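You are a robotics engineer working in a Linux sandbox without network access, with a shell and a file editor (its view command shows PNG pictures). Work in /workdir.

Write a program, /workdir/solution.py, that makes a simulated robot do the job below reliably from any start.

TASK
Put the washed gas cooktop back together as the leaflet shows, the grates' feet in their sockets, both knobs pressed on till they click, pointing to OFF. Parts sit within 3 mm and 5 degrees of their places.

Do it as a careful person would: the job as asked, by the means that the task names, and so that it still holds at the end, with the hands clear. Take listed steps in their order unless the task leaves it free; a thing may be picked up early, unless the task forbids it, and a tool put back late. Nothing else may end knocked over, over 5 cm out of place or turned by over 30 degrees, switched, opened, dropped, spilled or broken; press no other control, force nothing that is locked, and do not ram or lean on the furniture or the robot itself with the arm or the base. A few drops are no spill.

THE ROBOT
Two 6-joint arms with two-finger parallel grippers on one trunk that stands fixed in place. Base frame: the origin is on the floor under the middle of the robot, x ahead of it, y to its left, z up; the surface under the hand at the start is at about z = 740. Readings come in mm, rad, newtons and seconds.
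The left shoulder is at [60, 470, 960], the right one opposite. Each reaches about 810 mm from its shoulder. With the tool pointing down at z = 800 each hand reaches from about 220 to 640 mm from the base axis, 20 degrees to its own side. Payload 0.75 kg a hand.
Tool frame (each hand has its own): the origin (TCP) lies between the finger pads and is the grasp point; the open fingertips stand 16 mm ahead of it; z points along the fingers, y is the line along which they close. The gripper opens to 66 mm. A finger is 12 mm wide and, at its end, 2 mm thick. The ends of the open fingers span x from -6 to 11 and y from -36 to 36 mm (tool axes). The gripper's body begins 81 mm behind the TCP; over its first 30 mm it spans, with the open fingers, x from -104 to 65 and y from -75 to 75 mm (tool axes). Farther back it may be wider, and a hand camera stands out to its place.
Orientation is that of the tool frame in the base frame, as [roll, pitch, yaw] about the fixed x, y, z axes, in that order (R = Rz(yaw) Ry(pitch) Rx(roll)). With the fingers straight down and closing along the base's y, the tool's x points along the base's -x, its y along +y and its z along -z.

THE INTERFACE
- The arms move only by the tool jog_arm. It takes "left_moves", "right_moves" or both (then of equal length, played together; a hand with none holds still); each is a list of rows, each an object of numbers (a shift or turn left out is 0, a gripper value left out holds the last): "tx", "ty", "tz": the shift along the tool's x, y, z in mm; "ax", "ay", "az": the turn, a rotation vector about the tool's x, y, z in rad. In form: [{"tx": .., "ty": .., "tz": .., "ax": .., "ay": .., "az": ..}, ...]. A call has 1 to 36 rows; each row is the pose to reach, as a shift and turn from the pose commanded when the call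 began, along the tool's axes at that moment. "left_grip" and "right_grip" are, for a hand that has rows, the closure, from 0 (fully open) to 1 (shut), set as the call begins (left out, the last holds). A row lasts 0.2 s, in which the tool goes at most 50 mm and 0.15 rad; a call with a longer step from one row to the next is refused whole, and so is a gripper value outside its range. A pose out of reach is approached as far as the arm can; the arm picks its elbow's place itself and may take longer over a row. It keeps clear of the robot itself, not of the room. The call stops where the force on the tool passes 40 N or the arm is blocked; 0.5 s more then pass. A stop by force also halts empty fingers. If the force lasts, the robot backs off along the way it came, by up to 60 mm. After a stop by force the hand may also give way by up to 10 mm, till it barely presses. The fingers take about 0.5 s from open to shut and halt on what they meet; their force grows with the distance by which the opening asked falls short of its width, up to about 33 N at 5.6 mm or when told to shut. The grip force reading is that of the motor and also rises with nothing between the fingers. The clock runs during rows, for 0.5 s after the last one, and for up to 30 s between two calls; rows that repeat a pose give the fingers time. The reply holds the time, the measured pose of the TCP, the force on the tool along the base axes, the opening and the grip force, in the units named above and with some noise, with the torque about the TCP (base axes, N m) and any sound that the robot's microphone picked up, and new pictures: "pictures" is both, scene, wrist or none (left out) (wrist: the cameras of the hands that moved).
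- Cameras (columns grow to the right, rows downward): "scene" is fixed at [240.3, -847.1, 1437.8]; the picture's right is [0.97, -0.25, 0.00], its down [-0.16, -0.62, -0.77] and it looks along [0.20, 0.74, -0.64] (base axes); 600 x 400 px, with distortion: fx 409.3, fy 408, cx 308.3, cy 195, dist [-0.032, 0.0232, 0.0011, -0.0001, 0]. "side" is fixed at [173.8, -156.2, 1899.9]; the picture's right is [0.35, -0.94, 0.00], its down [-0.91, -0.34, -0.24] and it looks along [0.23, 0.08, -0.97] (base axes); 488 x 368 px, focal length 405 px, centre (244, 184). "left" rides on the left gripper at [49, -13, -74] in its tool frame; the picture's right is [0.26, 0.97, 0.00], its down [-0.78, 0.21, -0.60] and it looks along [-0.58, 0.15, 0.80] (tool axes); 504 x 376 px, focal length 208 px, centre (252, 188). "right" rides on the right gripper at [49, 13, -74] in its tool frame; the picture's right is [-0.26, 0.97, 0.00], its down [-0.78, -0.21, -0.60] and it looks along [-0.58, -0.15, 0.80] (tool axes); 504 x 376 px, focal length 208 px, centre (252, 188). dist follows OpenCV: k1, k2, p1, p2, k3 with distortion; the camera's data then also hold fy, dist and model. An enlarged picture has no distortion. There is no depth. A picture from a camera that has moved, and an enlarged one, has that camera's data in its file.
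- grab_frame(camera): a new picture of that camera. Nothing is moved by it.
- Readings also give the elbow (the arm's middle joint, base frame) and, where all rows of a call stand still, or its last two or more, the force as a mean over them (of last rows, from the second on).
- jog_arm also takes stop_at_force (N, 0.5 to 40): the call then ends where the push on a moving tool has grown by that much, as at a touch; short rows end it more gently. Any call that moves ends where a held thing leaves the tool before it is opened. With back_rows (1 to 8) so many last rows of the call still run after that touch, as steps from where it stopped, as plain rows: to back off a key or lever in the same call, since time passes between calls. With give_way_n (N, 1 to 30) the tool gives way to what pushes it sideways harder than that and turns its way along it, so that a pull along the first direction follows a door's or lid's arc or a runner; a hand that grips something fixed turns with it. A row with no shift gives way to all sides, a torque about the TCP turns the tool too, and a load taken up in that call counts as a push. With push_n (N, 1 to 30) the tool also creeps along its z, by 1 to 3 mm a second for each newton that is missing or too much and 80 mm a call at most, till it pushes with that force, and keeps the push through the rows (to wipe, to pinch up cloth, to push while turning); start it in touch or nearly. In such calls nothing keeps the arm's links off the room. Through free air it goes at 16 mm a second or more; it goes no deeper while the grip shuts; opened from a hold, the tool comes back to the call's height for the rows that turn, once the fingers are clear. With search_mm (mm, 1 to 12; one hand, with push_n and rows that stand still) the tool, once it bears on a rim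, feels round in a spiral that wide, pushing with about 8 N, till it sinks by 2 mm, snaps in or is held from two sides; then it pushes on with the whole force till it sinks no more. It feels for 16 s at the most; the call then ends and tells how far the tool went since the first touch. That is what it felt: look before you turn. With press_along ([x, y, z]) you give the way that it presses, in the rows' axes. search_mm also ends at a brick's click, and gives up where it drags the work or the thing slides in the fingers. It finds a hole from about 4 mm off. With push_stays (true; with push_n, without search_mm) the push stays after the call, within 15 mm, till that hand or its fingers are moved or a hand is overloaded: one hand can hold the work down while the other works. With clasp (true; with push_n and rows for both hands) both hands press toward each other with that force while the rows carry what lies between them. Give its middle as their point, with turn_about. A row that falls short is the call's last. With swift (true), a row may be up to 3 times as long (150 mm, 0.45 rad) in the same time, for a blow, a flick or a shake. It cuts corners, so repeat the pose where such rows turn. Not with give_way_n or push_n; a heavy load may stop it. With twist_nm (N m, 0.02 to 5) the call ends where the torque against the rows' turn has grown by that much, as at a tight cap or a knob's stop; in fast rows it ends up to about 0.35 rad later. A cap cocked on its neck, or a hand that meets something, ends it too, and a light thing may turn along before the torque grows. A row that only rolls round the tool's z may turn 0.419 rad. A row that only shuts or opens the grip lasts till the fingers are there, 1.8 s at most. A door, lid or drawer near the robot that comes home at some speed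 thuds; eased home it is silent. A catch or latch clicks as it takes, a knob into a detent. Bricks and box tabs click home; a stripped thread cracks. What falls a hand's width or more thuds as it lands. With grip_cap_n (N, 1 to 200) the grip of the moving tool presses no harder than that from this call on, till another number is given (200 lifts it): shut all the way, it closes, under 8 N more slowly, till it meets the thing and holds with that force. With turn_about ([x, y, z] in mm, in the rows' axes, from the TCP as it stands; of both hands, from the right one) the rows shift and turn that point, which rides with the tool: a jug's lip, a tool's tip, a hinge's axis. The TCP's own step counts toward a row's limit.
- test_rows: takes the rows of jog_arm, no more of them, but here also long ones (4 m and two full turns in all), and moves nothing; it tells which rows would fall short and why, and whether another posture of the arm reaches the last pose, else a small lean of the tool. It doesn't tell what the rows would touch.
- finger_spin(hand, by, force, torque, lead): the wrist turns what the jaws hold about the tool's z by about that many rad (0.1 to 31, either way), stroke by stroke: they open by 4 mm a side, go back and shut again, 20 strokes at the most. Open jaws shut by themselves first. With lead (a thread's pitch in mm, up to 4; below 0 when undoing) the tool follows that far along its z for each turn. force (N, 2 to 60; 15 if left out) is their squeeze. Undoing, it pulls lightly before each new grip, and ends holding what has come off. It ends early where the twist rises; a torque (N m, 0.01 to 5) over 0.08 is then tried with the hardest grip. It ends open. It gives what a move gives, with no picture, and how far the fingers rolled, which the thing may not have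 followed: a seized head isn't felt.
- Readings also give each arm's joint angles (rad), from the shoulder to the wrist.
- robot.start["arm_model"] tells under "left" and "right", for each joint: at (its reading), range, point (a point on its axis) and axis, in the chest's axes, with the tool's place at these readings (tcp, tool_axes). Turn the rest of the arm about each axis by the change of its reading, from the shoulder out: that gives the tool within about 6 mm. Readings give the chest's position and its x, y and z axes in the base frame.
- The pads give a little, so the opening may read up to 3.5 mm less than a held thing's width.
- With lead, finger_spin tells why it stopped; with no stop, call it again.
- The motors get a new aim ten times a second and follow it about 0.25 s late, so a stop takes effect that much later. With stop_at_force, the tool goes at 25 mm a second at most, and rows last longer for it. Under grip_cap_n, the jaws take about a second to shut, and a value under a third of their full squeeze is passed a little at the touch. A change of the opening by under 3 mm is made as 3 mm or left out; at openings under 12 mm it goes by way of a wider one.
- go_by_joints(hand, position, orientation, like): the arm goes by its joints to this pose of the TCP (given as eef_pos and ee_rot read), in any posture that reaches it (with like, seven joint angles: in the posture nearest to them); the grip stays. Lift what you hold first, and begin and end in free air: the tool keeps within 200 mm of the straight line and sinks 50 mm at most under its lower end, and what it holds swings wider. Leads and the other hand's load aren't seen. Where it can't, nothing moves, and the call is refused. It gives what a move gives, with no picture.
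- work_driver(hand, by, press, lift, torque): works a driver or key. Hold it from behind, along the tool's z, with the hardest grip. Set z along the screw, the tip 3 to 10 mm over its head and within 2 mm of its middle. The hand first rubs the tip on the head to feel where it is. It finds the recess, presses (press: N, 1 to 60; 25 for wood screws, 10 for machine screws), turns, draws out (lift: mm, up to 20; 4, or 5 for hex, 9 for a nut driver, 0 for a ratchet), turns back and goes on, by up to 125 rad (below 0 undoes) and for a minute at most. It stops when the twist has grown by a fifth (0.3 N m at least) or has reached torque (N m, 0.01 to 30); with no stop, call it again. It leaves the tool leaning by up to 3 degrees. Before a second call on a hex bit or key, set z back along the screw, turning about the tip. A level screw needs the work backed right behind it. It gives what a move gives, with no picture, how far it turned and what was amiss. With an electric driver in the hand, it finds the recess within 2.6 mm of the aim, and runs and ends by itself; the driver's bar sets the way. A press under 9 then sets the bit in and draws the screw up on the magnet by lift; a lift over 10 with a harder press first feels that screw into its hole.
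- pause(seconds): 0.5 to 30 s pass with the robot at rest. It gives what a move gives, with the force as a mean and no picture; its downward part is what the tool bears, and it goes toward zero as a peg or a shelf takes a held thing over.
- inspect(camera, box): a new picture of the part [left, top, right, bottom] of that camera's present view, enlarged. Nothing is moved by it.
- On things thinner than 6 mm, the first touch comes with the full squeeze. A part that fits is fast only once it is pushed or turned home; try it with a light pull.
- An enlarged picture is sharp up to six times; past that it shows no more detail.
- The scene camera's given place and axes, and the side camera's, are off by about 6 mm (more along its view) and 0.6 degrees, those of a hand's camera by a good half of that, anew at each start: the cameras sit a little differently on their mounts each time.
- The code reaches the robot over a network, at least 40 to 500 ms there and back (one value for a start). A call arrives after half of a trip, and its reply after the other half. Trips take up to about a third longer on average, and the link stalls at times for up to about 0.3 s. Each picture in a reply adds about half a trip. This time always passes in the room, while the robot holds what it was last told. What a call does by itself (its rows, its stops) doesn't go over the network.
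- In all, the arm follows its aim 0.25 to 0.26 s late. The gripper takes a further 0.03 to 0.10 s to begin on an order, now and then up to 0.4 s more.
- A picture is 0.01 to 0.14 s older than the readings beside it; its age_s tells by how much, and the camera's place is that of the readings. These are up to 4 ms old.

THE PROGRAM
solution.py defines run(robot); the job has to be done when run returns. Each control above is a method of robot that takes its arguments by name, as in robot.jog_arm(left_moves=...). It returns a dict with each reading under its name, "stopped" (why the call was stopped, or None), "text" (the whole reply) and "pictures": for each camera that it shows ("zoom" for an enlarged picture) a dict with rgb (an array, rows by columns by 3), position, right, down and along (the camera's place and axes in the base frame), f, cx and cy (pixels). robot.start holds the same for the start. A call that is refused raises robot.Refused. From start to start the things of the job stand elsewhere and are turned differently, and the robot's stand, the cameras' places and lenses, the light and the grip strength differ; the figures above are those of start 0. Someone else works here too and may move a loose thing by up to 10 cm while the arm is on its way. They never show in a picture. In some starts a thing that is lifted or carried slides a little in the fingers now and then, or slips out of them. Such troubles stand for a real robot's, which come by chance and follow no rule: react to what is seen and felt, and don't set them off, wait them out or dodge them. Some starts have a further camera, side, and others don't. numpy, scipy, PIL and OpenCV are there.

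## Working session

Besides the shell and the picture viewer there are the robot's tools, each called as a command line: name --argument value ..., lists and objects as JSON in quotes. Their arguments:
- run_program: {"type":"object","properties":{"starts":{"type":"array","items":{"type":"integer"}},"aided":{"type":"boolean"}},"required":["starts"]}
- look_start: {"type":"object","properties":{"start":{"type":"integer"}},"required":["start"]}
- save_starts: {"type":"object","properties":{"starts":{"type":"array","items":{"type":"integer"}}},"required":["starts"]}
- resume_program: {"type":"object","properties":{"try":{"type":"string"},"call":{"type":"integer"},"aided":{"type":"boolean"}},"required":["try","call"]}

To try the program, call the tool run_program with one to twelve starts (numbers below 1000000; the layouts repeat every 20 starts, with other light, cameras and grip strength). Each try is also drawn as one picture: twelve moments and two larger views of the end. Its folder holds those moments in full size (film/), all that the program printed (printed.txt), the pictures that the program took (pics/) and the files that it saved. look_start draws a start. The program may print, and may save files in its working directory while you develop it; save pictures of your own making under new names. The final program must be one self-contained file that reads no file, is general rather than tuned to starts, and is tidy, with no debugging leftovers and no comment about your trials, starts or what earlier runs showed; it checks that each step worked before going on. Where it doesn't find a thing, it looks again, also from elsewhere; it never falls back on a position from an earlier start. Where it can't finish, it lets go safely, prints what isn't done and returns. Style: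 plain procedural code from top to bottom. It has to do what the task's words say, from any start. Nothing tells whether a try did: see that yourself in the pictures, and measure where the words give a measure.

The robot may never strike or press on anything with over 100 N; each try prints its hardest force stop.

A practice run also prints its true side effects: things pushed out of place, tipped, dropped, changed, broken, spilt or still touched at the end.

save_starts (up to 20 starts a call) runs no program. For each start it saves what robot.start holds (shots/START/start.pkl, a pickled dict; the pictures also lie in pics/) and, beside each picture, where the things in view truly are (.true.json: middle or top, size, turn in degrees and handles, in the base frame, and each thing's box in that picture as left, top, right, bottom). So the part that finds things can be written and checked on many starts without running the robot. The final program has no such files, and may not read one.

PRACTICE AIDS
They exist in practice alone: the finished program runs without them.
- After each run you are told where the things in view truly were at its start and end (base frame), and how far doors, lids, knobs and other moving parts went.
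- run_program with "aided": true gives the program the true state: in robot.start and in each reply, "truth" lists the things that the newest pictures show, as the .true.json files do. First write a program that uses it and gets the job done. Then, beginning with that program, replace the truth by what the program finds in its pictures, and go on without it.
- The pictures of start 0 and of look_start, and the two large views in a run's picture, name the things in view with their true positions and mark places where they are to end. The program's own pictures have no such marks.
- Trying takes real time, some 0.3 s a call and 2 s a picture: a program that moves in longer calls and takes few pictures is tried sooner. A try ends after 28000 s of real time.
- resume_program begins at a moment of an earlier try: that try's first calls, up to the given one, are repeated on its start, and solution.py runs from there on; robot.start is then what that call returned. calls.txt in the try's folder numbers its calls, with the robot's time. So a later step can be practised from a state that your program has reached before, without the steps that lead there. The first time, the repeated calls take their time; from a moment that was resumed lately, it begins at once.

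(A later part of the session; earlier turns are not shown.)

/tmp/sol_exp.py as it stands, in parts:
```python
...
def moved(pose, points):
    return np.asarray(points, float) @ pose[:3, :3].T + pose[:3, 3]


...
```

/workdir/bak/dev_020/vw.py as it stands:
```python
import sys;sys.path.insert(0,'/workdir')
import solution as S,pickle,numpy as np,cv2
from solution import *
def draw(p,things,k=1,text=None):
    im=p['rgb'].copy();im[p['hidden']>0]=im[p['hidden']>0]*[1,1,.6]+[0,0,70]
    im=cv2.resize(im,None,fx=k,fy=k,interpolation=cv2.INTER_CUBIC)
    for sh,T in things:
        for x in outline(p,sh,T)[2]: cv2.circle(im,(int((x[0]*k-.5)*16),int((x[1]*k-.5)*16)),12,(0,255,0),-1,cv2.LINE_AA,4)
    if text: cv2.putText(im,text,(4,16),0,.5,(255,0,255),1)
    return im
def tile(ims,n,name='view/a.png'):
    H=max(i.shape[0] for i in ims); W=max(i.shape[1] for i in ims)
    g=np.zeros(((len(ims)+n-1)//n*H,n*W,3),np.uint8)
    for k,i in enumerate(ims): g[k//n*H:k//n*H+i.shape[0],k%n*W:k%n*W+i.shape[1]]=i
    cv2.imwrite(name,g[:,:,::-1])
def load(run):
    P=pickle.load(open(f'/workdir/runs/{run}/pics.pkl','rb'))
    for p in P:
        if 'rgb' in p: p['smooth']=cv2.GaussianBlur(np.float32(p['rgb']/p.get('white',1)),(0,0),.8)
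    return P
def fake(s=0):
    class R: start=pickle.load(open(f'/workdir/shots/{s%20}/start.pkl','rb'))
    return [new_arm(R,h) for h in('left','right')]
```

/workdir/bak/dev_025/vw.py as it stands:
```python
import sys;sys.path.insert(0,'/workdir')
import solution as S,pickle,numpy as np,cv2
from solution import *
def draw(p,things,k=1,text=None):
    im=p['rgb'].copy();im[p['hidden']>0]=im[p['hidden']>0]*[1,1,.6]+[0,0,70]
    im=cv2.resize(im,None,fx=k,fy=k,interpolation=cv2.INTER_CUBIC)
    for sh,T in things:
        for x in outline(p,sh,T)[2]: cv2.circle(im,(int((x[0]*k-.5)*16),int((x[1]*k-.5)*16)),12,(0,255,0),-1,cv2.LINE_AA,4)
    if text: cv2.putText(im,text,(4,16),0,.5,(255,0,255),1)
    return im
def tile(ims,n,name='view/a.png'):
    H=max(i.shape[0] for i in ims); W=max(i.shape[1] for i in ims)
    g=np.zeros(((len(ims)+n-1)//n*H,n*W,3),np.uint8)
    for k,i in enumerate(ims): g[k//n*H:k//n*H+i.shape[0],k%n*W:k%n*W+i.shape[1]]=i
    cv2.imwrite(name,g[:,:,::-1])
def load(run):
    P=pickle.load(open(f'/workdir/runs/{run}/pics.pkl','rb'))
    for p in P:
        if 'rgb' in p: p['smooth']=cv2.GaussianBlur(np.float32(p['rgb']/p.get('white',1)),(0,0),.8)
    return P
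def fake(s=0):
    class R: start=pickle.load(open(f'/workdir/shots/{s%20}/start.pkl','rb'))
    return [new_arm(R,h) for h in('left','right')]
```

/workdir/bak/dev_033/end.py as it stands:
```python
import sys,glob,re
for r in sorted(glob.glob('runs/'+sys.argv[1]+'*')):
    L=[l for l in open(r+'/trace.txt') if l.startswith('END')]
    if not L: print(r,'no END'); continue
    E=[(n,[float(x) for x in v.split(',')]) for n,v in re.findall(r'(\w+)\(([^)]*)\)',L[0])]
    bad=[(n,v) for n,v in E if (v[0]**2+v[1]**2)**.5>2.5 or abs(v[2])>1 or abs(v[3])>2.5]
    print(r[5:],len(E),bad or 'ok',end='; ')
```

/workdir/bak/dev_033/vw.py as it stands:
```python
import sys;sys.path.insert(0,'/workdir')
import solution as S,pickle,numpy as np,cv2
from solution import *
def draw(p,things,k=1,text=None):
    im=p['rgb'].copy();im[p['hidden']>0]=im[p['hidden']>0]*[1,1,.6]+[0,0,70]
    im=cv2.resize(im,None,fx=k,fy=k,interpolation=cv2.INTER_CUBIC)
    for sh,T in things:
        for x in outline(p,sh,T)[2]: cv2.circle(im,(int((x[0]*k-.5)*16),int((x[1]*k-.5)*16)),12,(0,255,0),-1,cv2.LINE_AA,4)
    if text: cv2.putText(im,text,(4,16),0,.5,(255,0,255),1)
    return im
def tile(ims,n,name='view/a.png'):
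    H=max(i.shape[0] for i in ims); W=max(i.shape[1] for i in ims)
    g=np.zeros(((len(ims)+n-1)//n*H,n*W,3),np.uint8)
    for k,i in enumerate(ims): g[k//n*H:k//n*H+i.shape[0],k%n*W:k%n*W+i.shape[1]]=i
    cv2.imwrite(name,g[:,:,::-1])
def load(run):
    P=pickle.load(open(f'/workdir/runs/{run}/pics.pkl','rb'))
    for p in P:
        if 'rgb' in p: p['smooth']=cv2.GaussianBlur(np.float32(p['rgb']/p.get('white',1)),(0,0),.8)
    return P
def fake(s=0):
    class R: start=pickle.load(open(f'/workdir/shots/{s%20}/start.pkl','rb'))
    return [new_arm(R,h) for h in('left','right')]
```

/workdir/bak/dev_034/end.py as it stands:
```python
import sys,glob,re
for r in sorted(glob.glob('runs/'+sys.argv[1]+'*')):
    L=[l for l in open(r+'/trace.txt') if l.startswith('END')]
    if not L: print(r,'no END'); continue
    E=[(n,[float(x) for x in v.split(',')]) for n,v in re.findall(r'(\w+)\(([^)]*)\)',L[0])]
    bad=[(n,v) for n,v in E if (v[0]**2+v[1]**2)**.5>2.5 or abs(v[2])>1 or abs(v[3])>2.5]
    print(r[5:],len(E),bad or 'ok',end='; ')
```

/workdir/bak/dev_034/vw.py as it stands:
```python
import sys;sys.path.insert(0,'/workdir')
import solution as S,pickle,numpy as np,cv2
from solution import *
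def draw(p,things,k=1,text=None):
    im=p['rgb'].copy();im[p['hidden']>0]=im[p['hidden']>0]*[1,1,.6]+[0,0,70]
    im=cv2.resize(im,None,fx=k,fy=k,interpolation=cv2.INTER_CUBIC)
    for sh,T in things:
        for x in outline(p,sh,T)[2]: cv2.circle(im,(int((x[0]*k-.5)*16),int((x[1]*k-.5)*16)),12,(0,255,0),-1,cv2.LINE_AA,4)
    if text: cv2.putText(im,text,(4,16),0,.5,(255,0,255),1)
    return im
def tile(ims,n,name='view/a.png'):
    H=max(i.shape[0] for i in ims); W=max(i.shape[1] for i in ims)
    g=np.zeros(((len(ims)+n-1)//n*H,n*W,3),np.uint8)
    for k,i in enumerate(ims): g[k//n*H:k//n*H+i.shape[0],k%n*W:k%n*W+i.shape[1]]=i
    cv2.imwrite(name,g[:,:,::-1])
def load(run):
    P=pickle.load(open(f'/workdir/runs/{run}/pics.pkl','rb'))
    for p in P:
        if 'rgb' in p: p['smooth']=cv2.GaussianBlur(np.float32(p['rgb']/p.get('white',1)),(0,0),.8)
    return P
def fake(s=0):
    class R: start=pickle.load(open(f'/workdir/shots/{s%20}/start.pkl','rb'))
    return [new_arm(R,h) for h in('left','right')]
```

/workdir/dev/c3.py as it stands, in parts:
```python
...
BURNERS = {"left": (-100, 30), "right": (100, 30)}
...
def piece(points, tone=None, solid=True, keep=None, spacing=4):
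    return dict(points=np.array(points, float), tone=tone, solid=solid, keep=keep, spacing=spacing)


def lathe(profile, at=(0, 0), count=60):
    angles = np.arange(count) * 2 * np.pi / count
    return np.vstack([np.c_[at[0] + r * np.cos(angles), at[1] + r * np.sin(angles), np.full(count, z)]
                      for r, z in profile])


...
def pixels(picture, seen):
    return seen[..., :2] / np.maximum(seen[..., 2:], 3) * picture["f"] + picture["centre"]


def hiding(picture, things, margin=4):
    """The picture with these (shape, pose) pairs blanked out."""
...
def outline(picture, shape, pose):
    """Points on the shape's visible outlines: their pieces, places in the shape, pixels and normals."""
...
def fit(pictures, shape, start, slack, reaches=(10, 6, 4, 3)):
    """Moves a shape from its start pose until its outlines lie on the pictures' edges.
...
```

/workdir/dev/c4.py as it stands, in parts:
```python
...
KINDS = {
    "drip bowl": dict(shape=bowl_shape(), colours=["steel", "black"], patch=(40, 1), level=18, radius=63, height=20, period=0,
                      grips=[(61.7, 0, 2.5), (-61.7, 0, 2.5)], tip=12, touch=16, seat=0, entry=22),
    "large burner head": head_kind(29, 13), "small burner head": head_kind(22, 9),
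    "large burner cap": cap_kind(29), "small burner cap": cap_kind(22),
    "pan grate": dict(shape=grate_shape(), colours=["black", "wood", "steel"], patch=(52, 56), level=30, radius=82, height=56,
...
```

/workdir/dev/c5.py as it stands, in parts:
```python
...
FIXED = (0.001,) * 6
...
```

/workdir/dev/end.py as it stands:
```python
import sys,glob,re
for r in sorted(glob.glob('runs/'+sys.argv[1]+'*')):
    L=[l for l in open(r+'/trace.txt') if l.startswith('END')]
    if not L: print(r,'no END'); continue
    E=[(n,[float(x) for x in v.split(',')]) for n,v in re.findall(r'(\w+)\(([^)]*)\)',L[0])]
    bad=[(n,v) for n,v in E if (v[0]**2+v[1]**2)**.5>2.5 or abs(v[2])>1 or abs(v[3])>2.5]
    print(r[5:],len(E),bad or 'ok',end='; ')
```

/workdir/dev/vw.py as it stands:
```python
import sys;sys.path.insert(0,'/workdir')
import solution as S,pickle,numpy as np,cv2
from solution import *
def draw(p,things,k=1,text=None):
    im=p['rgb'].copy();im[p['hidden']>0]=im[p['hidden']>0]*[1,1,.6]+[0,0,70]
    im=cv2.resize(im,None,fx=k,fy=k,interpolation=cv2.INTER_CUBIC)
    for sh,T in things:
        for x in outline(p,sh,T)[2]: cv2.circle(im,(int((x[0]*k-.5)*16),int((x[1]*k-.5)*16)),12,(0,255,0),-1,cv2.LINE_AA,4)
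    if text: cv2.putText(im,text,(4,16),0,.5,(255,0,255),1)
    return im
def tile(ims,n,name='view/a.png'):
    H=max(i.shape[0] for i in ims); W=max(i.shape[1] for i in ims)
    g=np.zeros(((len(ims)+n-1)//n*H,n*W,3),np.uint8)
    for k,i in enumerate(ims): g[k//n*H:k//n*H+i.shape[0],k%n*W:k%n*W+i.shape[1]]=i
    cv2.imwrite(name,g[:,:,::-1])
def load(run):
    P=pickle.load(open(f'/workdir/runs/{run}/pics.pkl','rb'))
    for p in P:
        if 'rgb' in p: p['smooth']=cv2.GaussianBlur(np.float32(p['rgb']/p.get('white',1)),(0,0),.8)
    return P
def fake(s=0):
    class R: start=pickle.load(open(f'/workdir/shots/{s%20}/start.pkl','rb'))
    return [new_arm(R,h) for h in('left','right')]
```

run_program --starts '[66,74,10,16,78,79,80,81]' --aided true

```text
start 66: the program ran to its end; ended at 872 s after 292 calls; force stops 0; side effects: none; picture: runs/035_start66/film.png
truly, at the start (base frame, mm): gas cooktop middle [547.0, 150.0, 782.0], turned -90.0 degrees; drip bowl middle [440.0, 441.0, 750.0], turned 84.0 degrees; large burner head middle [426.0, -104.0, 753.0], turned -109.0 degrees; large burner cap middle [358.0, 178.0, 747.0], turned -100.0 degrees; pan grate middle [688.0, 480.0, 768.0], turned 2.0 degrees; drip bowl middle [436.0, -231.0, 750.0], turned 90.0 degrees; small burner head middle [349.0, 314.0, 753.0], turned -17.0 degrees; small burner cap middle [338.0, 58.0, 747.0], turned -12.0 degrees; pan grate middle [640.0, -220.0, 768.0], turned 75.0 degrees; burner knob middle [349.0, 571.0, 753.0], turned 24.0 degrees; burner knob middle [425.0, -392.0, 753.0], turned -156.0 degrees
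truly, at the end (base frame, mm): gas cooktop middle [547.0, 150.0, 782.0], turned -90.0 degrees; drip bowl middle [565.0, 251.0, 812.0], turned 104.0 degrees; large burner head middle [426.0, -104.0, 753.0], turned -109.0 degrees; large burner cap middle [358.0, 178.0, 747.0], turned -100.0 degrees; pan grate middle [688.0, 480.0, 768.0], turned 2.0 degrees; drip bowl middle [436.0, -231.0, 750.0], turned 90.0 degrees; small burner head middle [349.0, 314.0, 753.0], turned -17.0 degrees; small burner cap middle [338.0, 58.0, 747.0], turned -12.0 degrees; pan grate middle [640.0, -220.0, 768.0], turned 75.0 degrees; burner knob middle [349.0, 571.0, 753.0], turned 24.0 degrees; burner knob middle [425.0, -392.0, 753.0], turned -156.0 degrees
Trying again: the drip bowl has slipped out of the fingers.
Trying again: no hand can take the drip bowl to its place.
Trying again: the drip bowl is not to be seen.
Giving up: the drip bowl could not be put in its place.
Not done: drip bowl (left), drip bowl (right), large burner head (left), small burner head (right), large burner cap (left), small burner cap (right), pan grate (left), pan grate (right), burner knob (left), burner knob (right).

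start 74: the program ran to its end; ended at 1267 s after 523 calls; force stops 0; side effects: none; picture: runs/035_start74/film.png
truly, at the start (base frame, mm): gas cooktop middle [586.0, 24.0, 782.0], turned -92.0 degrees; drip bowl middle [396.0, 343.0, 750.0], turned -135.0 degrees; large burner head middle [350.0, -139.0, 753.0], turned -94.0 degrees; large burner cap middle [326.0, 60.0, 747.0], turned 7.0 degrees; pan grate middle [619.0, 394.0, 768.0], turned -137.0 degrees; drip bowl middle [413.0, -328.0, 750.0], turned -68.0 degrees; small burner head middle [392.0, 176.0, 753.0], turned -147.0 degrees; small burner cap middle [332.0, -59.0, 747.0], turned 20.0 degrees; pan grate middle [648.0, -307.0, 768.0], turned -88.0 degrees; burner knob middle [357.0, 544.0, 753.0], turned -95.0 degrees; burner knob middle [367.0, -448.0, 753.0], turned -12.0 degrees
truly, at the end (base frame, mm): gas cooktop middle [586.0, 24.0, 782.0], turned -92.0 degrees; drip bowl middle [608.0, 123.0, 812.0], turned -50.0 degrees; large burner head middle [607.0, 123.0, 825.0], turned -63.0 degrees; large burner cap middle [607.0, 123.0, 839.0], turned 74.0 degrees; pan grate middle [607.0, 123.0, 830.0], turned 178.0 degrees; drip bowl middle [602.0, -76.0, 812.0], turned -148.0 degrees; small burner head middle [600.0, -77.0, 825.0], turned 84.0 degrees; small burner cap middle [600.0, -77.0, 839.0], turned 48.0 degrees; pan grate middle [599.0, -76.0, 830.0], turned -92.0 degrees; burner knob middle [480.0, 128.0, 817.0], turned -92.0 degrees; burner knob middle [473.0, -72.0, 817.0], turned -92.0 degrees
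Trying again: the small burner head has slipped out of the fingers.
Trying again: the large burner cap has slipped out of the fingers.
The cooktop is put together.

start 10: the program ran to its end; ended at 1881 s after 689 calls; force stops 0; side effects: none; picture: runs/035_start10/film.png
truly, at the start (base frame, mm): gas cooktop middle [547.0, -47.0, 782.0], turned -87.0 degrees; drip bowl middle [367.0, 253.0, 750.0], turned -91.0 degrees; large burner head middle [402.0, -391.0, 753.0], turned -151.0 degrees; large burner cap middle [342.0, -263.0, 747.0], turned 120.0 degrees; pan grate middle [749.0, 288.0, 768.0], turned -92.0 degrees; drip bowl middle [397.0, -596.0, 750.0], turned -23.0 degrees; small burner head middle [305.0, 99.0, 753.0], turned -56.0 degrees; small burner cap middle [334.0, -56.0, 747.0], turned -179.0 degrees; pan grate middle [656.0, -467.0, 768.0], turned 35.0 degrees; burner knob middle [326.0, 409.0, 753.0], turned 138.0 degrees; burner knob middle [606.0, -299.0, 753.0], turned -126.0 degrees
truly, at the end (base frame, mm): gas cooktop middle [547.0, -47.0, 782.0], turned -87.0 degrees; drip bowl middle [561.0, 54.0, 812.0], turned -9.0 degrees; large burner head middle [561.0, 54.0, 825.0], turned -61.0 degrees; large burner cap middle [561.0, 53.0, 839.0], turned 136.0 degrees; pan grate middle [561.0, 54.0, 830.0], turned -178.0 degrees; drip bowl middle [571.0, -145.0, 812.0], turned -59.0 degrees; small burner head middle [570.0, -146.0, 825.0], turned -94.0 degrees; small burner cap middle [569.0, -146.0, 839.0], turned 145.0 degrees; pan grate middle [569.0, -146.0, 830.0], turned 93.0 degrees; burner knob middle [433.0, 48.0, 817.0], turned -86.0 degrees; burner knob middle [443.0, -152.0, 817.0], turned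 -87.0 degrees
Trying again: the large burner head has slipped out of the fingers.
Trying again: the pan grate has slipped out of the fingers.
Trying again: the fingers do not get round the pan grate.
The cooktop is put together.

start 16: the program ran to its end; ended at 1198 s after 483 calls; force stops 0; side effects: none; picture: runs/035_start16/film.png
truly, at the start (base frame, mm): gas cooktop middle [523.0, 0.0, 782.0], turned -93.0 degrees; drip bowl middle [361.0, 315.0, 750.0], turned -84.0 degrees; large burner head middle [302.0, -150.0, 753.0], turned -63.0 degrees; large burner cap middle [318.0, 38.0, 747.0], turned -105.0 degrees; pan grate middle [653.0, 378.0, 768.0], turned 28.0 degrees; drip bowl middle [362.0, -311.0, 750.0], turned -117.0 degrees; small burner head middle [285.0, 154.0, 753.0], turned -17.0 degrees; small burner cap middle [290.0, -66.0, 747.0], turned 169.0 degrees; pan grate middle [576.0, -363.0, 768.0], turned 59.0 degrees; burner knob middle [483.0, 320.0, 753.0], turned 56.0 degrees; burner knob middle [409.0, -495.0, 753.0], turned 149.0 degrees
truly, at the end (base frame, mm): gas cooktop middle [523.0, 0.0, 782.0], turned -93.0 degrees; drip bowl middle [546.0, 99.0, 812.0], turned 166.0 degrees; large burner head middle [547.0, 99.0, 825.0], turned -3.0 degrees; large burner cap middle [547.0, 99.0, 839.0], turned -118.0 degrees; pan grate middle [545.0, 99.0, 830.0], turned -3.0 degrees; drip bowl middle [536.0, -101.0, 812.0], turned 169.0 degrees; small burner head middle [536.0, -101.0, 825.0], turned 67.0 degrees; small burner cap middle [537.0, -101.0, 839.0], turned 106.0 degrees; pan grate middle [537.0, -100.0, 830.0], turned 87.0 degrees; burner knob middle [419.0, 105.0, 817.0], turned -93.0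 degrees; burner knob middle [409.0, -95.0, 817.0], turned -92.0 degrees
Trying again: the small burner head has slipped out of the fingers.
The cooktop is put together.

start 78: the program ran to its end; ended at 1205 s after 471 calls; force stops 0; side effects: none; picture: runs/035_start78/film.png
truly, at the start (base frame, mm): gas cooktop middle [555.0, 35.0, 782.0], turned -90.0 degrees; drip bowl middle [371.0, 353.0, 750.0], turned 160.0 degrees; large burner head middle [340.0, -73.0, 753.0], turned -136.0 degrees; large burner cap middle [358.0, 143.0, 747.0], turned 94.0 degrees; pan grate middle [723.0, 363.0, 768.0], turned 176.0 degrees; drip bowl middle [419.0, -314.0, 750.0], turned -92.0 degrees; small burner head middle [308.0, 225.0, 753.0], turned 178.0 degrees; small burner cap middle [361.0, 21.0, 747.0], turned 61.0 degrees; pan grate middle [652.0, -365.0, 768.0], turned -30.0 degrees; burner knob middle [577.0, 342.0, 753.0], turned 160.0 degrees; burner knob middle [395.0, -454.0, 753.0], turned -56.0 degrees
truly, at the end (base frame, mm): gas cooktop middle [555.0, 35.0, 782.0], turned -90.0 degrees; drip bowl middle [574.0, 136.0, 812.0], turned 56.0 degrees; large burner head middle [574.0, 135.0, 825.0], turned -106.0 degrees; large burner cap middle [575.0, 135.0, 839.0], turned 76.0 degrees; pan grate middle [573.0, 136.0, 830.0], turned 179.0 degrees; drip bowl middle [573.0, -65.0, 812.0], turned -147.0 degrees; small burner head middle [572.0, -64.0, 825.0], turned 89.0 degrees; small burner cap middle [572.0, -65.0, 839.0], turned 77.0 degrees; pan grate middle [572.0, -65.0, 830.0], turned 0.0 degrees; burner knob middle [447.0, 136.0, 817.0], turned -89.0 degrees; burner knob middle [446.0, -64.0, 817.0], turned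 -90.0 degrees
The cooktop is put together.

start 79: the program ran to its end; ended at 1421 s after 523 calls; force stops 0; side effects: none; picture: runs/035_start79/film.png
truly, at the start (base frame, mm): gas cooktop middle [601.0, 12.0, 782.0], turned -91.0 degrees; drip bowl middle [509.0, 372.0, 750.0], turned -89.0 degrees; large burner head middle [376.0, -122.0, 753.0], turned 91.0 degrees; large burner cap middle [411.0, 101.0, 747.0], turned -3.0 degrees; pan grate middle [758.0, 355.0, 768.0], turned -17.0 degrees; drip bowl middle [474.0, -297.0, 750.0], turned -97.0 degrees; small burner head middle [384.0, 188.0, 753.0], turned -28.0 degrees; small burner cap middle [371.0, 23.0, 747.0], turned -44.0 degrees; pan grate middle [686.0, -332.0, 768.0], turned -55.0 degrees; burner knob middle [401.0, 331.0, 753.0], turned 17.0 degrees; burner knob middle [393.0, -443.0, 753.0], turned 25.0 degrees
truly, at the end (base frame, mm): gas cooktop middle [601.0, 12.0, 782.0], turned -91.0 degrees; drip bowl middle [622.0, 111.0, 812.0], turned 162.0 degrees; large burner head middle [620.0, 111.0, 825.0], turned 135.0 degrees; large burner cap middle [621.0, 112.0, 839.0], turned -33.0 degrees; pan grate middle [622.0, 111.0, 830.0], turned -1.0 degrees; drip bowl middle [617.0, -89.0, 812.0], turned -169.0 degrees; small burner head middle [617.0, -89.0, 825.0], turned 56.0 degrees; small burner cap middle [618.0, -88.0, 839.0], turned -103.0 degrees; pan grate middle [618.0, -88.0, 830.0], turned -1.0 degrees; burner knob middle [494.0, 114.0, 817.0], turned -91.0 degrees; burner knob middle [490.0, -86.0, 817.0], turned -91.0 degrees
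Trying again: the pan grate is not where it was.
The cooktop is put together.

start 80: the program ran to its end; ended at 1285 s after 511 calls; force stops 0; side effects: none; picture: runs/035_start80/film.png
truly, at the start (base frame, mm): gas cooktop middle [512.0, -3.0, 782.0], turned -90.0 degrees; drip bowl middle [353.0, 293.0, 750.0], turned 105.0 degrees; large burner head middle [318.0, -144.0, 753.0], turned 168.0 degrees; large burner cap middle [293.0, 59.0, 747.0], turned 57.0 degrees; pan grate middle [653.0, 339.0, 768.0], turned 66.0 degrees; drip bowl middle [374.0, -361.0, 750.0], turned -105.0 degrees; small burner head middle [328.0, 161.0, 753.0], turned -77.0 degrees; small burner cap middle [249.0, -59.0, 747.0], turned 134.0 degrees; pan grate middle [615.0, -345.0, 768.0], turned 164.0 degrees; burner knob middle [520.0, 501.0, 753.0], turned 80.0 degrees; burner knob middle [420.0, -483.0, 753.0], turned 20.0 degrees
truly, at the end (base frame, mm): gas cooktop middle [512.0, -3.0, 782.0], turned -90.0 degrees; drip bowl middle [530.0, 98.0, 812.0], turned 169.0 degrees; large burner head middle [530.0, 98.0, 825.0], turned -148.0 degrees; large burner cap middle [529.0, 98.0, 839.0], turned 103.0 degrees; pan grate middle [530.0, 98.0, 830.0], turned 90.0 degrees; drip bowl middle [531.0, -103.0, 812.0], turned 178.0 degrees; small burner head middle [531.0, -103.0, 825.0], turned -125.0 degrees; small burner cap middle [531.0, -103.0, 839.0], turned 19.0 degrees; pan grate middle [530.0, -103.0, 830.0], turned -179.0 degrees; burner knob middle [402.0, 97.0, 817.0], turned -90.0 degrees; burner knob middle [404.0, -103.0, 817.0], turned -89.0 degrees
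Trying again: the pan grate is not where it was.
The cooktop is put together.

start 81: the program ran to its end; ended at 1305 s after 510 calls; force stops 0; side effects: none; picture: runs/035_start81/film.png
truly, at the start (base frame, mm): gas cooktop middle [554.0, 149.0, 782.0], turned -90.0 degrees; drip bowl middle [350.0, 532.0, 750.0], turned -178.0 degrees; large burner head middle [355.0, -41.0, 753.0], turned 172.0 degrees; large burner cap middle [349.0, 193.0, 747.0], turned -116.0 degrees; pan grate middle [619.0, 475.0, 768.0], turned 9.0 degrees; drip bowl middle [436.0, -180.0, 750.0], turned -95.0 degrees; small burner head middle [380.0, 396.0, 753.0], turned 35.0 degrees; small burner cap middle [339.0, 95.0, 747.0], turned 91.0 degrees; pan grate middle [683.0, -177.0, 768.0], turned 102.0 degrees; burner knob middle [546.0, 650.0, 753.0], turned 162.0 degrees; burner knob middle [325.0, -327.0, 753.0], turned -45.0 degrees
truly, at the end (base frame, mm): gas cooktop middle [554.0, 149.0, 782.0], turned -90.0 degrees; drip bowl middle [572.0, 250.0, 812.0], turned 98.0 degrees; large burner head middle [571.0, 249.0, 825.0], turned -174.0 degrees; large burner cap middle [571.0, 249.0, 839.0], turned -131.0 degrees; pan grate middle [572.0, 249.0, 830.0], turned 1.0 degrees; drip bowl middle [573.0, 51.0, 812.0], turned -178.0 degrees; small burner head middle [572.0, 49.0, 825.0], turned 69.0 degrees; small burner cap middle [572.0, 49.0, 839.0], turned 50.0 degrees; pan grate middle [572.0, 48.0, 830.0], turned 91.0 degrees; burner knob middle [444.0, 248.0, 817.0], turned -89.0 degrees; burner knob middle [446.0, 48.0, 817.0], turned -89.0 degrees
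The cooktop is put together.
```

```bash
cd /workdir && cat runs/035_start66/trace.txt | cut -c1-200 | tail -80; python3 dev/end.py 035; python3 dev/st.py 035; grep -h underside runs/035*/trace.txt
```

```text
    seen burner knob 740.0 0.96 1.0 [344.8 567.9 741.7] 114.66 red
    seen pan grate 740.0 1.0 0.84 [684.3 478.  738.5] 1.41 black
    seen pan grate 740.0 1.0 0.84 [684.4 478.6 738.6] 1.66 black
    seen burner knob 740.0 0.7 1.0 [833.  328.2 747.3] -133.94 steel
    seen burner knob 802.0 0.63 1.0 [559.8 248.5 800.2] 123.32 steel
    seen pan grate 740.0 1.0 0.56 [683.1 476.5 738.8] 1.24 wood
    seen large burner head 740.0 1.0 1.0 [ 420.9 -105.6  739.9] 2.58 brass
    seen pan grate 740.0 1.0 1.0 [ 635.7 -222.4  735.8] 74.47 wood
    seen pan grate 740.0 1.0 1.0 [ 639.2 -223.8  732.5] 74.14 wood
    seen burner knob 740.0 0.79 1.0 [ 417.9 -393.4  743.5] -85.63 red
    seen burner knob 740.0 0.97 1.0 [344.9 567.9 739. ] 111.71 red
    seen burner knob 802.0 0.79 1.0 [564.4  45.7 796.1] 34.24 steel
    seen burner knob 740.0 0.72 1.0 [1036.2  783.6  751.4] -118.27 steel
    seen burner knob 802.0 0.69 1.0 [556.9 246.  808.1] -39.38 steel
    seen burner knob 802.0 0.65 1.0 [558.3  50.7 806. ] 25.05 steel
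    seen burner knob 740.0 0.88 1.0 [ 422.9 -388.1  731.7] -61.08 red
    seen burner knob 740.0 0.9 1.0 [ 426.5 -384.4  724.9] -61.78 red
drip bowl left left 0.16 6.0 (61.7, 0, 2.5) seat t 184.1
    look 0.9 [2.4 1.1 0.3] [0.1 0.1 0. ]
    look 0.87 [ 0.3 -0.1  0.3] [-0.1 -0.2 -0. ]
    look 0.95 [-0.   0.1  0. ] [0.1 0.2 0. ]
  grip [ 0.6 -0.2  0.9] 2.2
    held 0.22 0.9 [0.1 1.4 0.3] [ 0.5  0.3 -0. ] 2.2
  lift 56.64 [ 0.  39.6 17.5 -3.9 -8.7  8.8]
    held 0.29 0.9 [-0.7  0.3  1.4] [-1.7 -0.1  0.2] 2.0
    held 0.23 0.94 [ 0.7  1.5 10.4] [-3.7  0.5  0.4] 1.8
   ! 231 [] stopped in row 4 (left hand): the held thing left the tool; the commanded pose is now the measured one
TROUBLE the drip bowl has slipped out of the fingers 231.2
  anchor False [ 0.5  6.7  3.9  3.7 -6.6 -4.1]
    lying drip bowl [56. 57. 57.] [560.9 249.9 802.4] 1.2 ['steel', 'steel', 'steel']
    seen drip bowl 740.0 0.92 0.71 [ 424.1 -220.9  750.1] 11.96 steel
    seen drip bowl 740.0 0.88 0.72 [ 431.5 -231.3  739.2] 13.17 steel
    seen drip bowl 740.0 0.9 0.95 [ 427.8 -231.1  741.3] -23.16 steel
    seen drip bowl 740.0 0.9 0.64 [ 428.1 -236.   740.8] 3.61 steel
    seen drip bowl 740.0 0.87 1.0 [ 432.7 -230.3  739.8] 6.27 steel
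    seen drip bowl 740.0 0.87 1.0 [ 432.2 -228.3  741.7] 7.97 steel
    seen drip bowl 740.0 0.78 1.0 [ 429.8 -235.5  740.5] 5.24 steel
    seen drip bowl 740.0 0.91 0.66 [ 426.2 -236.3  741.3] -2.1 steel
    seen drip bowl 740.0 0.68 0.56 [ 432.2 -229.4  740.2] 15.57 steel
    lying drip bowl [94. 54. 58.] [763.7  43.  698. ] 46.4 ['wood', 'wood', 'steel']
    lying drip bowl [50. 58. 81.] [770.7  38.  790.9] 37.97 ['steel', 'steel', 'steel']
TROUBLE no hand can take the drip bowl to its place 403.7
  anchor False [ 2.7 13.7  4.8 -1.  -0.   6.4]
    lying drip bowl [71. 67.  0.] [807.4   9.3 787.9] 35.01 ['steel', 'steel', None]
    seen drip bowl 740.0 0.91 0.67 [ 423.4 -220.2  750.7] 1.22 steel
    seen drip bowl 740.0 0.89 0.68 [ 431.  -230.9  739.4] 9.55 steel
    seen drip bowl 740.0 0.95 0.93 [ 427.1 -231.1  741.3] -7.79 steel
    seen drip bowl 740.0 0.85 0.63 [ 427.  -236.5  740.8] 7.08 steel
    seen drip bowl 740.0 0.89 1.0 [ 432.2 -231.5  739. ] 2.92 steel
    seen drip bowl 740.0 0.86 0.99 [ 431.9 -229.8  740.6] 14.02 steel
    seen drip bowl 740.0 0.76 0.99 [ 429.1 -235.4  740. ] 15.99 steel
    seen drip bowl 740.0 0.94 0.66 [ 426.9 -236.1  741.4] -1.21 steel
    seen drip bowl 740.0 0.77 0.16 [ 434.9 -234.4  746.6] -0.79 steel
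    seen drip bowl 740.0 0.77 1.0 [ 432.  -229.7  739.4] -6.68 steel
    lying drip bowl [53. 52.  0.] [684.6  -6.1 762.6] 34.58 ['wood', 'wood', 'steel']
    lying drip bowl [95. 53. 73.] [768.7  -6.  693.1] 46.57 ['wood', 'steel', 'wood']
    seen drip bowl 740.0 0.67 0.32 [ 433.9 -231.3  738.8] -0.73 steel
    seen drip bowl 740.0 0.78 1.0 [ 431.3 -232.6  735.1] 12.09 steel
    lying drip bowl [31. 61. 18.] [ 589.8 -130.5  813.9] 47.45 ['wood', 'wood', 'wood']
    seen drip bowl 740.0 0.73 0.82 [ 431.6 -233.6  740. ] -6.14 steel
    seen drip bowl 740.0 0.79 0.54 [ 430.1 -230.4  741.2] -5.14 steel
    lying drip bowl [44. 25. 38.] [420.3  23.7 731.2] 47.53 ['steel', 'steel', 'steel']
TROUBLE the drip bowl is not to be seen 630.8
  anchor False [ 3.2 20.   4.2 -2.4 -4.8 -0.3]
    lying drip bowl [60.  0.  0.] [803.3  38.5 790.1] 34.62 ['steel', 'steel', 'steel']
    seen drip bowl 740.0 0.9 0.71 [ 432.3 -231.8  738.8] -11.71 steel
    seen drip bowl 740.0 0.9 0.7 [ 432.2 -231.6  739.2] 9.47 steel
    seen drip bowl 740.0 0.92 0.95 [ 427.8 -231.5  741. ] -19.4 steel
    seen drip bowl 740.0 0.87 0.65 [ 428.  -235.7  740. ] 7.14 steel
    seen drip bowl 740.0 0.9 1.0 [ 432.3 -230.   740.1] 9.63 steel
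    seen drip bowl 740.0 0.85 1.0 [ 431.8 -228.3  741.8] 7.9 steel
    seen drip bowl 740.0 0.79 1.0 [ 430.9 -235.1  739.3] 13.59 steel
    seen drip bowl 740.0 0.9 0.69 [ 428.1 -236.2  740.2] 1.83 steel
    seen drip bowl 740.0 0.88 0.16 [ 435.1 -234.7  746.7] -3.02 steel
    seen drip bowl 740.0 0.77 1.0 [ 431.8 -232.   735.8] 8.97 steel
    lying drip bowl [45. 51.  0.] [684.3 -17.  762.7] 32.59 ['wood', 'wood', 'steel']
    lying drip bowl [83. 58. 74.] [772.7  32.9 687.2] 48.47 ['wood', 'steel', 'wood']
    lying drip bowl [50. 44. 53.] [810.5 269.3 745.7] 40.77 ['steel', 'steel', 'steel']
    lying drip bowl [70. 89. 35.] [738.2 662.5 863.8] 38.4 ['wood', 'wood', 'wood']
END bowlL(-1.0,0.0,0,-0) headR(154.0,-139.0,-72,0) capL(72.0,-207.0,-92,-0) grateL(-230.0,123.0,-62,2) bowlR(281.0,-129.0,-62,-0) headL(-64.0,-216.0,-72,-0) capR(-8.0,-227.0,-92,-0) grateR(270.0,75.0,
035_start10 10 ok; 035_start16 10 ok; 035_start66 10 [('headR', [154.0, -139.0, -72.0, 0.0]), ('capL', [72.0, -207.0, -92.0, -0.0]), ('grateL', [-230.0, 123.0, -62.0, 2.0]), ('bowlR', [281.0, -129.0, -62.0, -0.0]), ('headL', [-64.0, -216.0, -72.0, -0.0]), ('capR', [-8.0, -227.0, -92.0, -0.0]), ('grateR', [270.0, 75.0, -62.0, -15.0]), ('knobL', [-321.0, -89.0, -64.0, 114.0]), ('knobR', [442.0, -13.0, -64.0, -66.0])]; 035_start74 10 ok; 035_start78 10 ok; 035_start79 10 ok; 035_start80 10 ok; 035_start81 10 ok; 10 drip bowl l l c2 l18 seat t148 held 0.53 top 0.00
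10 large burner head l l c2 l30 seat t434 grip [1.4, -0.8, 2.9, 57.4] ! 490 [] stopped in row 6 (left hand): the held thing left the tool; t TROUBLE the large burner head has slipped out of the fingers 489.8
10 pan grate l l c2 l30 seat t1094 ! 1126 [] stopped in row 20 (left hand): the held thing left the tool; TROUBLE the pan grate has slipped out of the fingers 1125.6
10 pan grate l l c2 l22 seat t1320 TROUBLE the fingers do not get round the pan grate 1375.5
10 burner knob r r c15 l22 set down t1678 top 0.00
16 drip bowl l l c1 l6 seat t122 top 0.63
16 small burner head r r c2 l26 seat t417 ! 454 [] stopped in row 11 (right hand): the held thing left the tool; TROUBLE the small burner head has slipped out of the fingers 454.2
66 drip bowl l l c0 l6 seat t184 ! 231 [] stopped in row 4 (left hand): the held thing left the tool; t TROUBLE the drip bowl has slipped out of the fingers 231.2 TROUBLE no hand can take the drip bowl to its place 403.7 TROUBLE the drip bowl is not to be seen 630.8
74 drip bowl r r c3 l22 seat t259 top 0.00
74 small burner head r l c10 l6 set down t436 ! 470 ['heard: thud'] stopped in row 5 (left hand): the held thing lef TROUBLE the small burner head has slipped out of the fingers 470.3
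74 large burner cap l l c2 l22 seat t691 ! 728 [] stopped in row 10 (left hand): the held thing left the tool;  TROUBLE the large burner cap has slipped out of the fingers 728.9
74 large burner cap l l c2 l22 seat t747 held 0.54
78 drip bowl r r c2 l18 seat t241 top 0.00
79 drip bowl r r c3 l26 seat t238 top 0.00
79 pan grate r r c13 l18 pull t997 look [0.28] TROUBLE the pan grate is not where it was 1013.5
80 small burner cap r r c2 l18 seat t648 tries 2 look [0.8, 0.79, 0.68]
80 pan grate l l c9 l14 pull t807 look [1.0, 0.13] TROUBLE the pan grate is not where it was 824.7
81 large burner cap l l c0 l6 seat t512 tries 2
81 burner knob r r c10 l2 set down t1114 top 0.00
    underside 0.96 0.15
    underside 0.97 0.0
    underside 0.97 0.0
    underside 0.95 0.0
    underside 0.94 0.23
    underside 0.94 0.08
    underside 0.97 0.0
    underside 0.94 0.0
    underside 0.96 0.24
    underside 0.96 0.02
    underside 0.97 0.0
    underside 0.92 0.0
    underside 0.97 0.0
    underside 1.0 0.21
```

View /workdir/runs/035_start66/film.png

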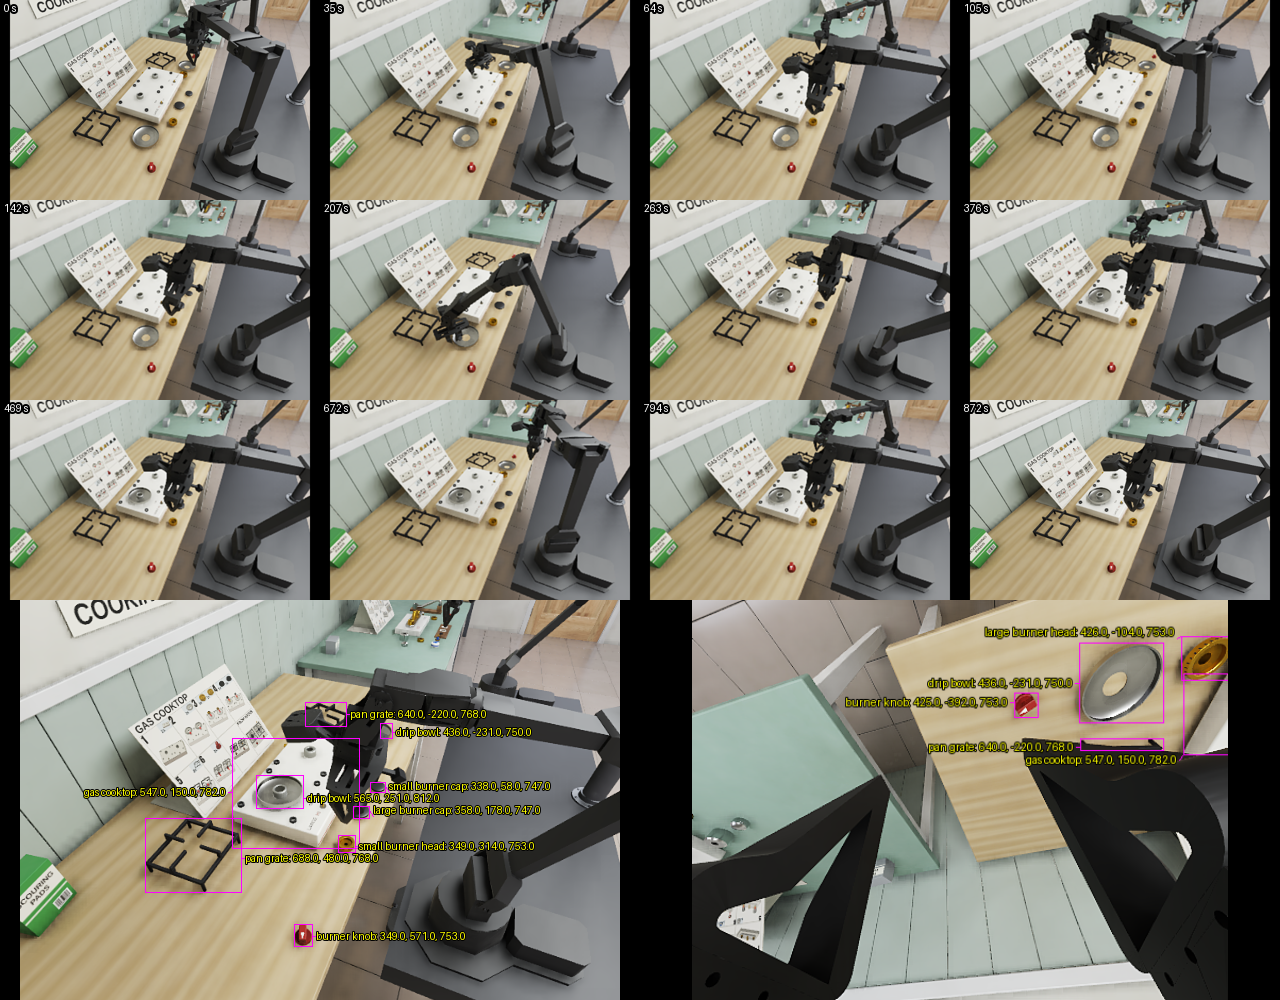

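```bash
cd /workdir && cat > dev/a36.py <<'E'
from vw import *
P=load('035_start66')
S_=[p for p in P if p['tag']=='survey' and 232<p['t']<275]
L=[p for p in P if p['tag']=='lying'][0]
sh=KINDS['drip bowl']['shape']
print([p['t'] for p in S_])
ims=[]
for p in S_[:3]:
    T,s=fit([p],sh,L['found'],(2,2,2,.03,.03,.03),(4,3))
    posts=[piece(lathe([(20, 0), (20, 22)], spot)) for spot in BURNERS.values()]
    q=hiding(p,[(posts,p['cooktop'])])
    print(s,fit([q],sh,L['found'],(2,2,2,.03,.03,.03),(4,3))[1],[fit([q],[x],T,FIXED,(3,))[1] for x in sh[:3]],[len(outline(p,[x],T)[0]) for x in sh[:3]])
    u,v=pixels(p,moved(inv(p['pose']),T[:3,3])).astype(int)*4
    for th in ([],[(sh,T)]): ims.append(draw(p,th,4)[max(0,v-240):v+240,max(0,u-280):u+280])
tile(ims[::2]+ims[1::2],3)
E
python3 dev/a36.py
```

```text
[237.6, 241.5, 246.8, 256.9, 263.7, 268.2, 273.3]
0.5603448275862069 0.5 [np.float64(0.8863636363636364), np.float64(0.07142857142857142), 0.0] [44, 42, 30]
0.5701754385964912 0.5116279069767442 [np.float64(0.8181818181818182), np.float64(0.19047619047619047), 0.0] [44, 42, 28]
0.5727272727272728 0.5432098765432098 [np.float64(0.8571428571428571), np.float64(0.1794871794871795), 0.0] [42, 39, 29]
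```

View /workdir/view/a.png

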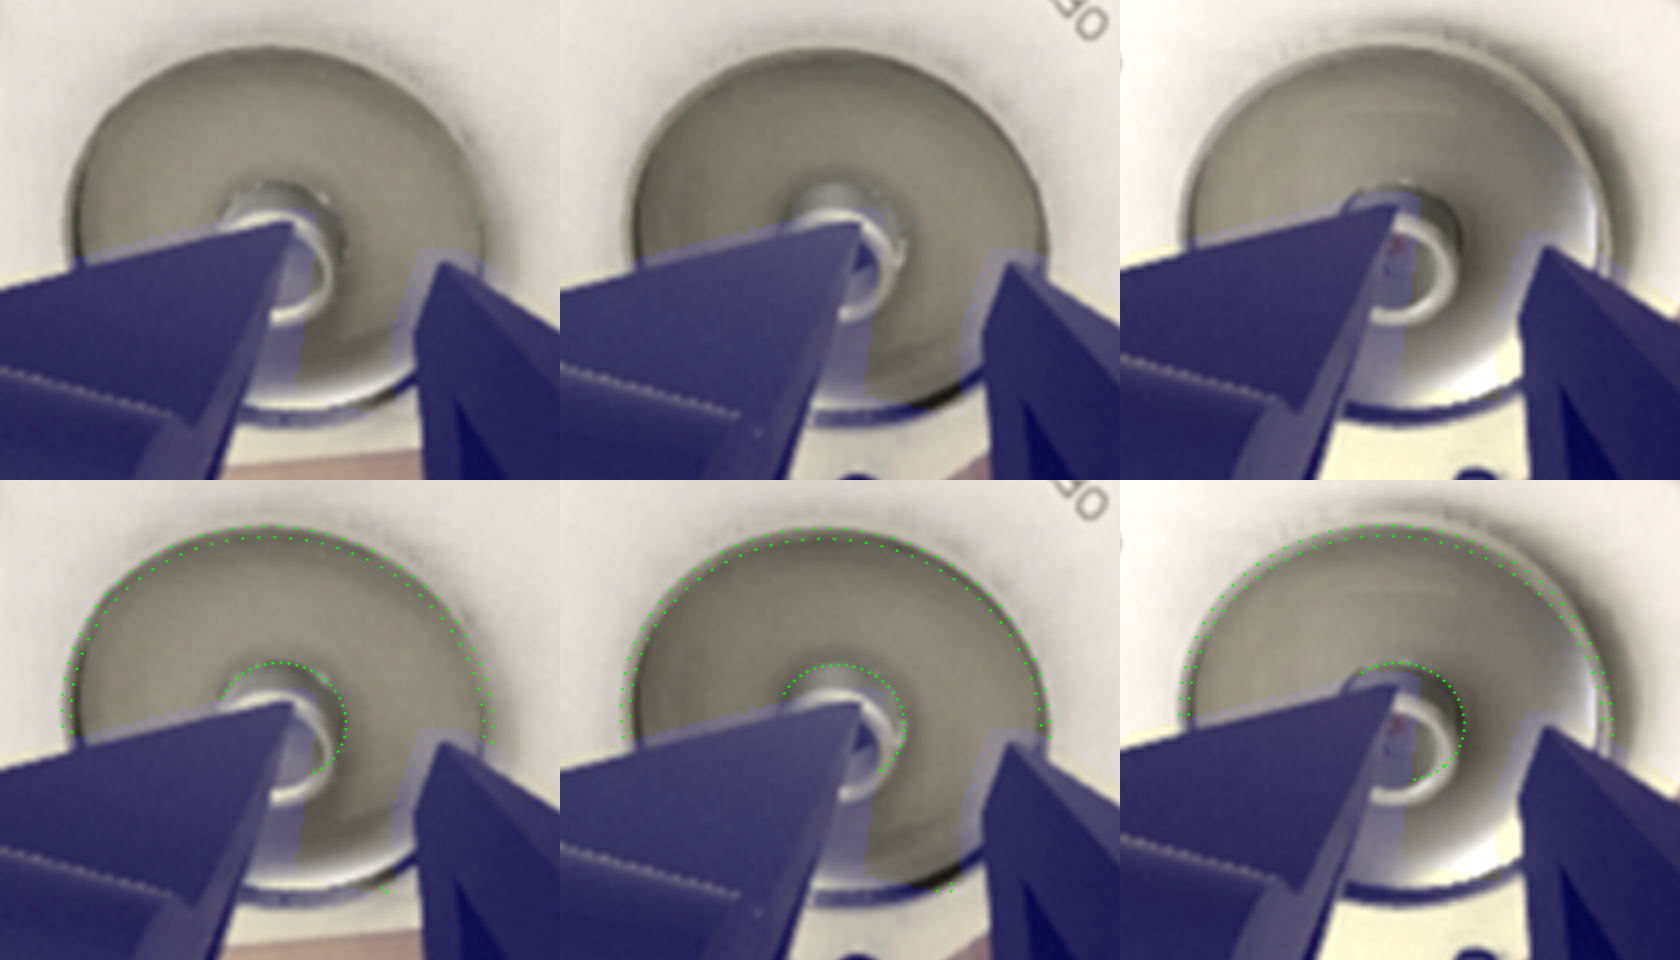

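```bash
cd /workdir && grep -h -A0 "lying" runs/02[4-9]*/trace.txt runs/03*/trace.txt | awk '{$1=$1};1' | cut -c1-130 | sort | head -100; python3 - <<'E'
import json,glob,numpy as np
for s in range(20):
    f=glob.glob('/workdir/shots/%d/pics/*scene*.true.json'%s)
    T=json.load(open(f[0])); T=T if isinstance(T,list) else T.get('things',T)
    print(s,[t['name'] for t in T if 'cook' not in t['name'] and 'burner' not in t['name'] and 'pan' not in t['name'] and 'drip' not in t['name']]);break
E
```

```text
--
--
--
--
--
--
--
--
--
--
--
--
--
--
--
--
--
--
--
--
--
--
--
--
--
--
--
--
--
--
--
--
--
--
--
--
--
--
--
--
--
--
--
--
--
--
--
--
--
--
--
--
--
--
--
--
--
--
--
--
--
--
--
--
--
--
--
--
--
--
--
--
--
lying burner knob [100. 100. 100.] [453.9 560.7 739.3] 0.99 ['red', 'red', 'red']
lying burner knob [13. 20. 23.] [585.4 254.5 746.3] 6.98 ['wood', 'wood', 'wood']
lying burner knob [17. 17. 25.] [580.8 241.3 742.1] 74.79 ['wood', 'wood', 'black']
lying burner knob [45. 54. 61.] [527. 382.6 754.1] 58.11 ['red', 'red', 'wood']
lying burner knob [46. 58. 80.] [527.5 382.9 734.2] 26.45 ['red', 'red', 'red']
lying burner knob [47. 53. 60.] [436.8 476.1 756.2] 41.03 ['red', 'red', 'red']
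lying burner knob [55. 57. 68.] [439.8 474.9 752.6] 54.26 ['red', 'red', 'red']
lying burner knob [55. 61. 73.] [526.1 383.6 735.1] 27.66 ['red', 'red', 'red']
lying burner knob [55. 62. 77.] [435.5 478.4 758.2] 23.21 ['red', 'red', 'red']
lying burner knob [56. 61. 66.] [529.2 383.4 745.7] 11.05 ['red', 'red', 'red']
lying burner knob [58. 61. 71.] [319.4 193.5 736.3] 28.09 ['red', 'red', 'red']
lying burner knob [58. 61. 71.] [436. 477.8 757.1] 21.94 ['red', 'red', 'red']
lying burner knob [62. 66. 72.] [318.9 193.7 736.5] 26.65 ['red', 'red', 'red']
lying drip bowl [18. 24. 23.] [ 340. -413.8 754.7] 50.4 ['steel', 'steel', 'steel']
lying drip bowl [24. 28. 49.] [427.5 -40.7 760.4] 47.25 ['steel', 'steel', 'steel']
lying drip bowl [24. 30. 46.] [431.4 -12.6 709.4] 43.28 ['steel', 'steel', 'steel']
lying drip bowl [24. 31. 36.] [429.7 211.2 709.7] 47.39 ['steel', 'steel', 'steel']
lying drip bowl [26. 67. 80.] [558.8 277.3 853.5] 31.96 ['steel', 'steel', None]
lying drip bowl [27. 26. 22.] [305.4 300.4 846.8] 17.28 ['wood', 'wood', 'wood']
lying drip bowl [28. 33. 38.] [422.7 -6. 794.5] 34.86 ['steel', 'steel', 'steel']
lying drip bowl [31. 61. 18.] [ 589.8 -130.5 813.9] 47.45 ['wood', 'wood', 'wood']
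lying drip bowl [41. 42. 49.] [546.3 18.7 849. ] 38.61 ['steel', 'steel', 'steel']
lying drip bowl [41. 47. 54.] [604.9 61.4 813.1] 39.89 ['steel', 'steel', 'steel']
lying drip bowl [44. 25. 38.] [420.3 23.7 731.2] 47.53 ['steel', 'steel', 'steel']
lying drip bowl [45. 51. 0.] [684.3 -17. 762.7] 32.59 ['wood', 'wood', 'steel']
lying drip bowl [49. 57. 88.] [553.1 45. 817.9] 20.45 ['steel', 'steel', 'steel']
lying drip bowl [50. 44. 53.] [810.5 269.3 745.7] 40.77 ['steel', 'steel', 'steel']
0 []
```

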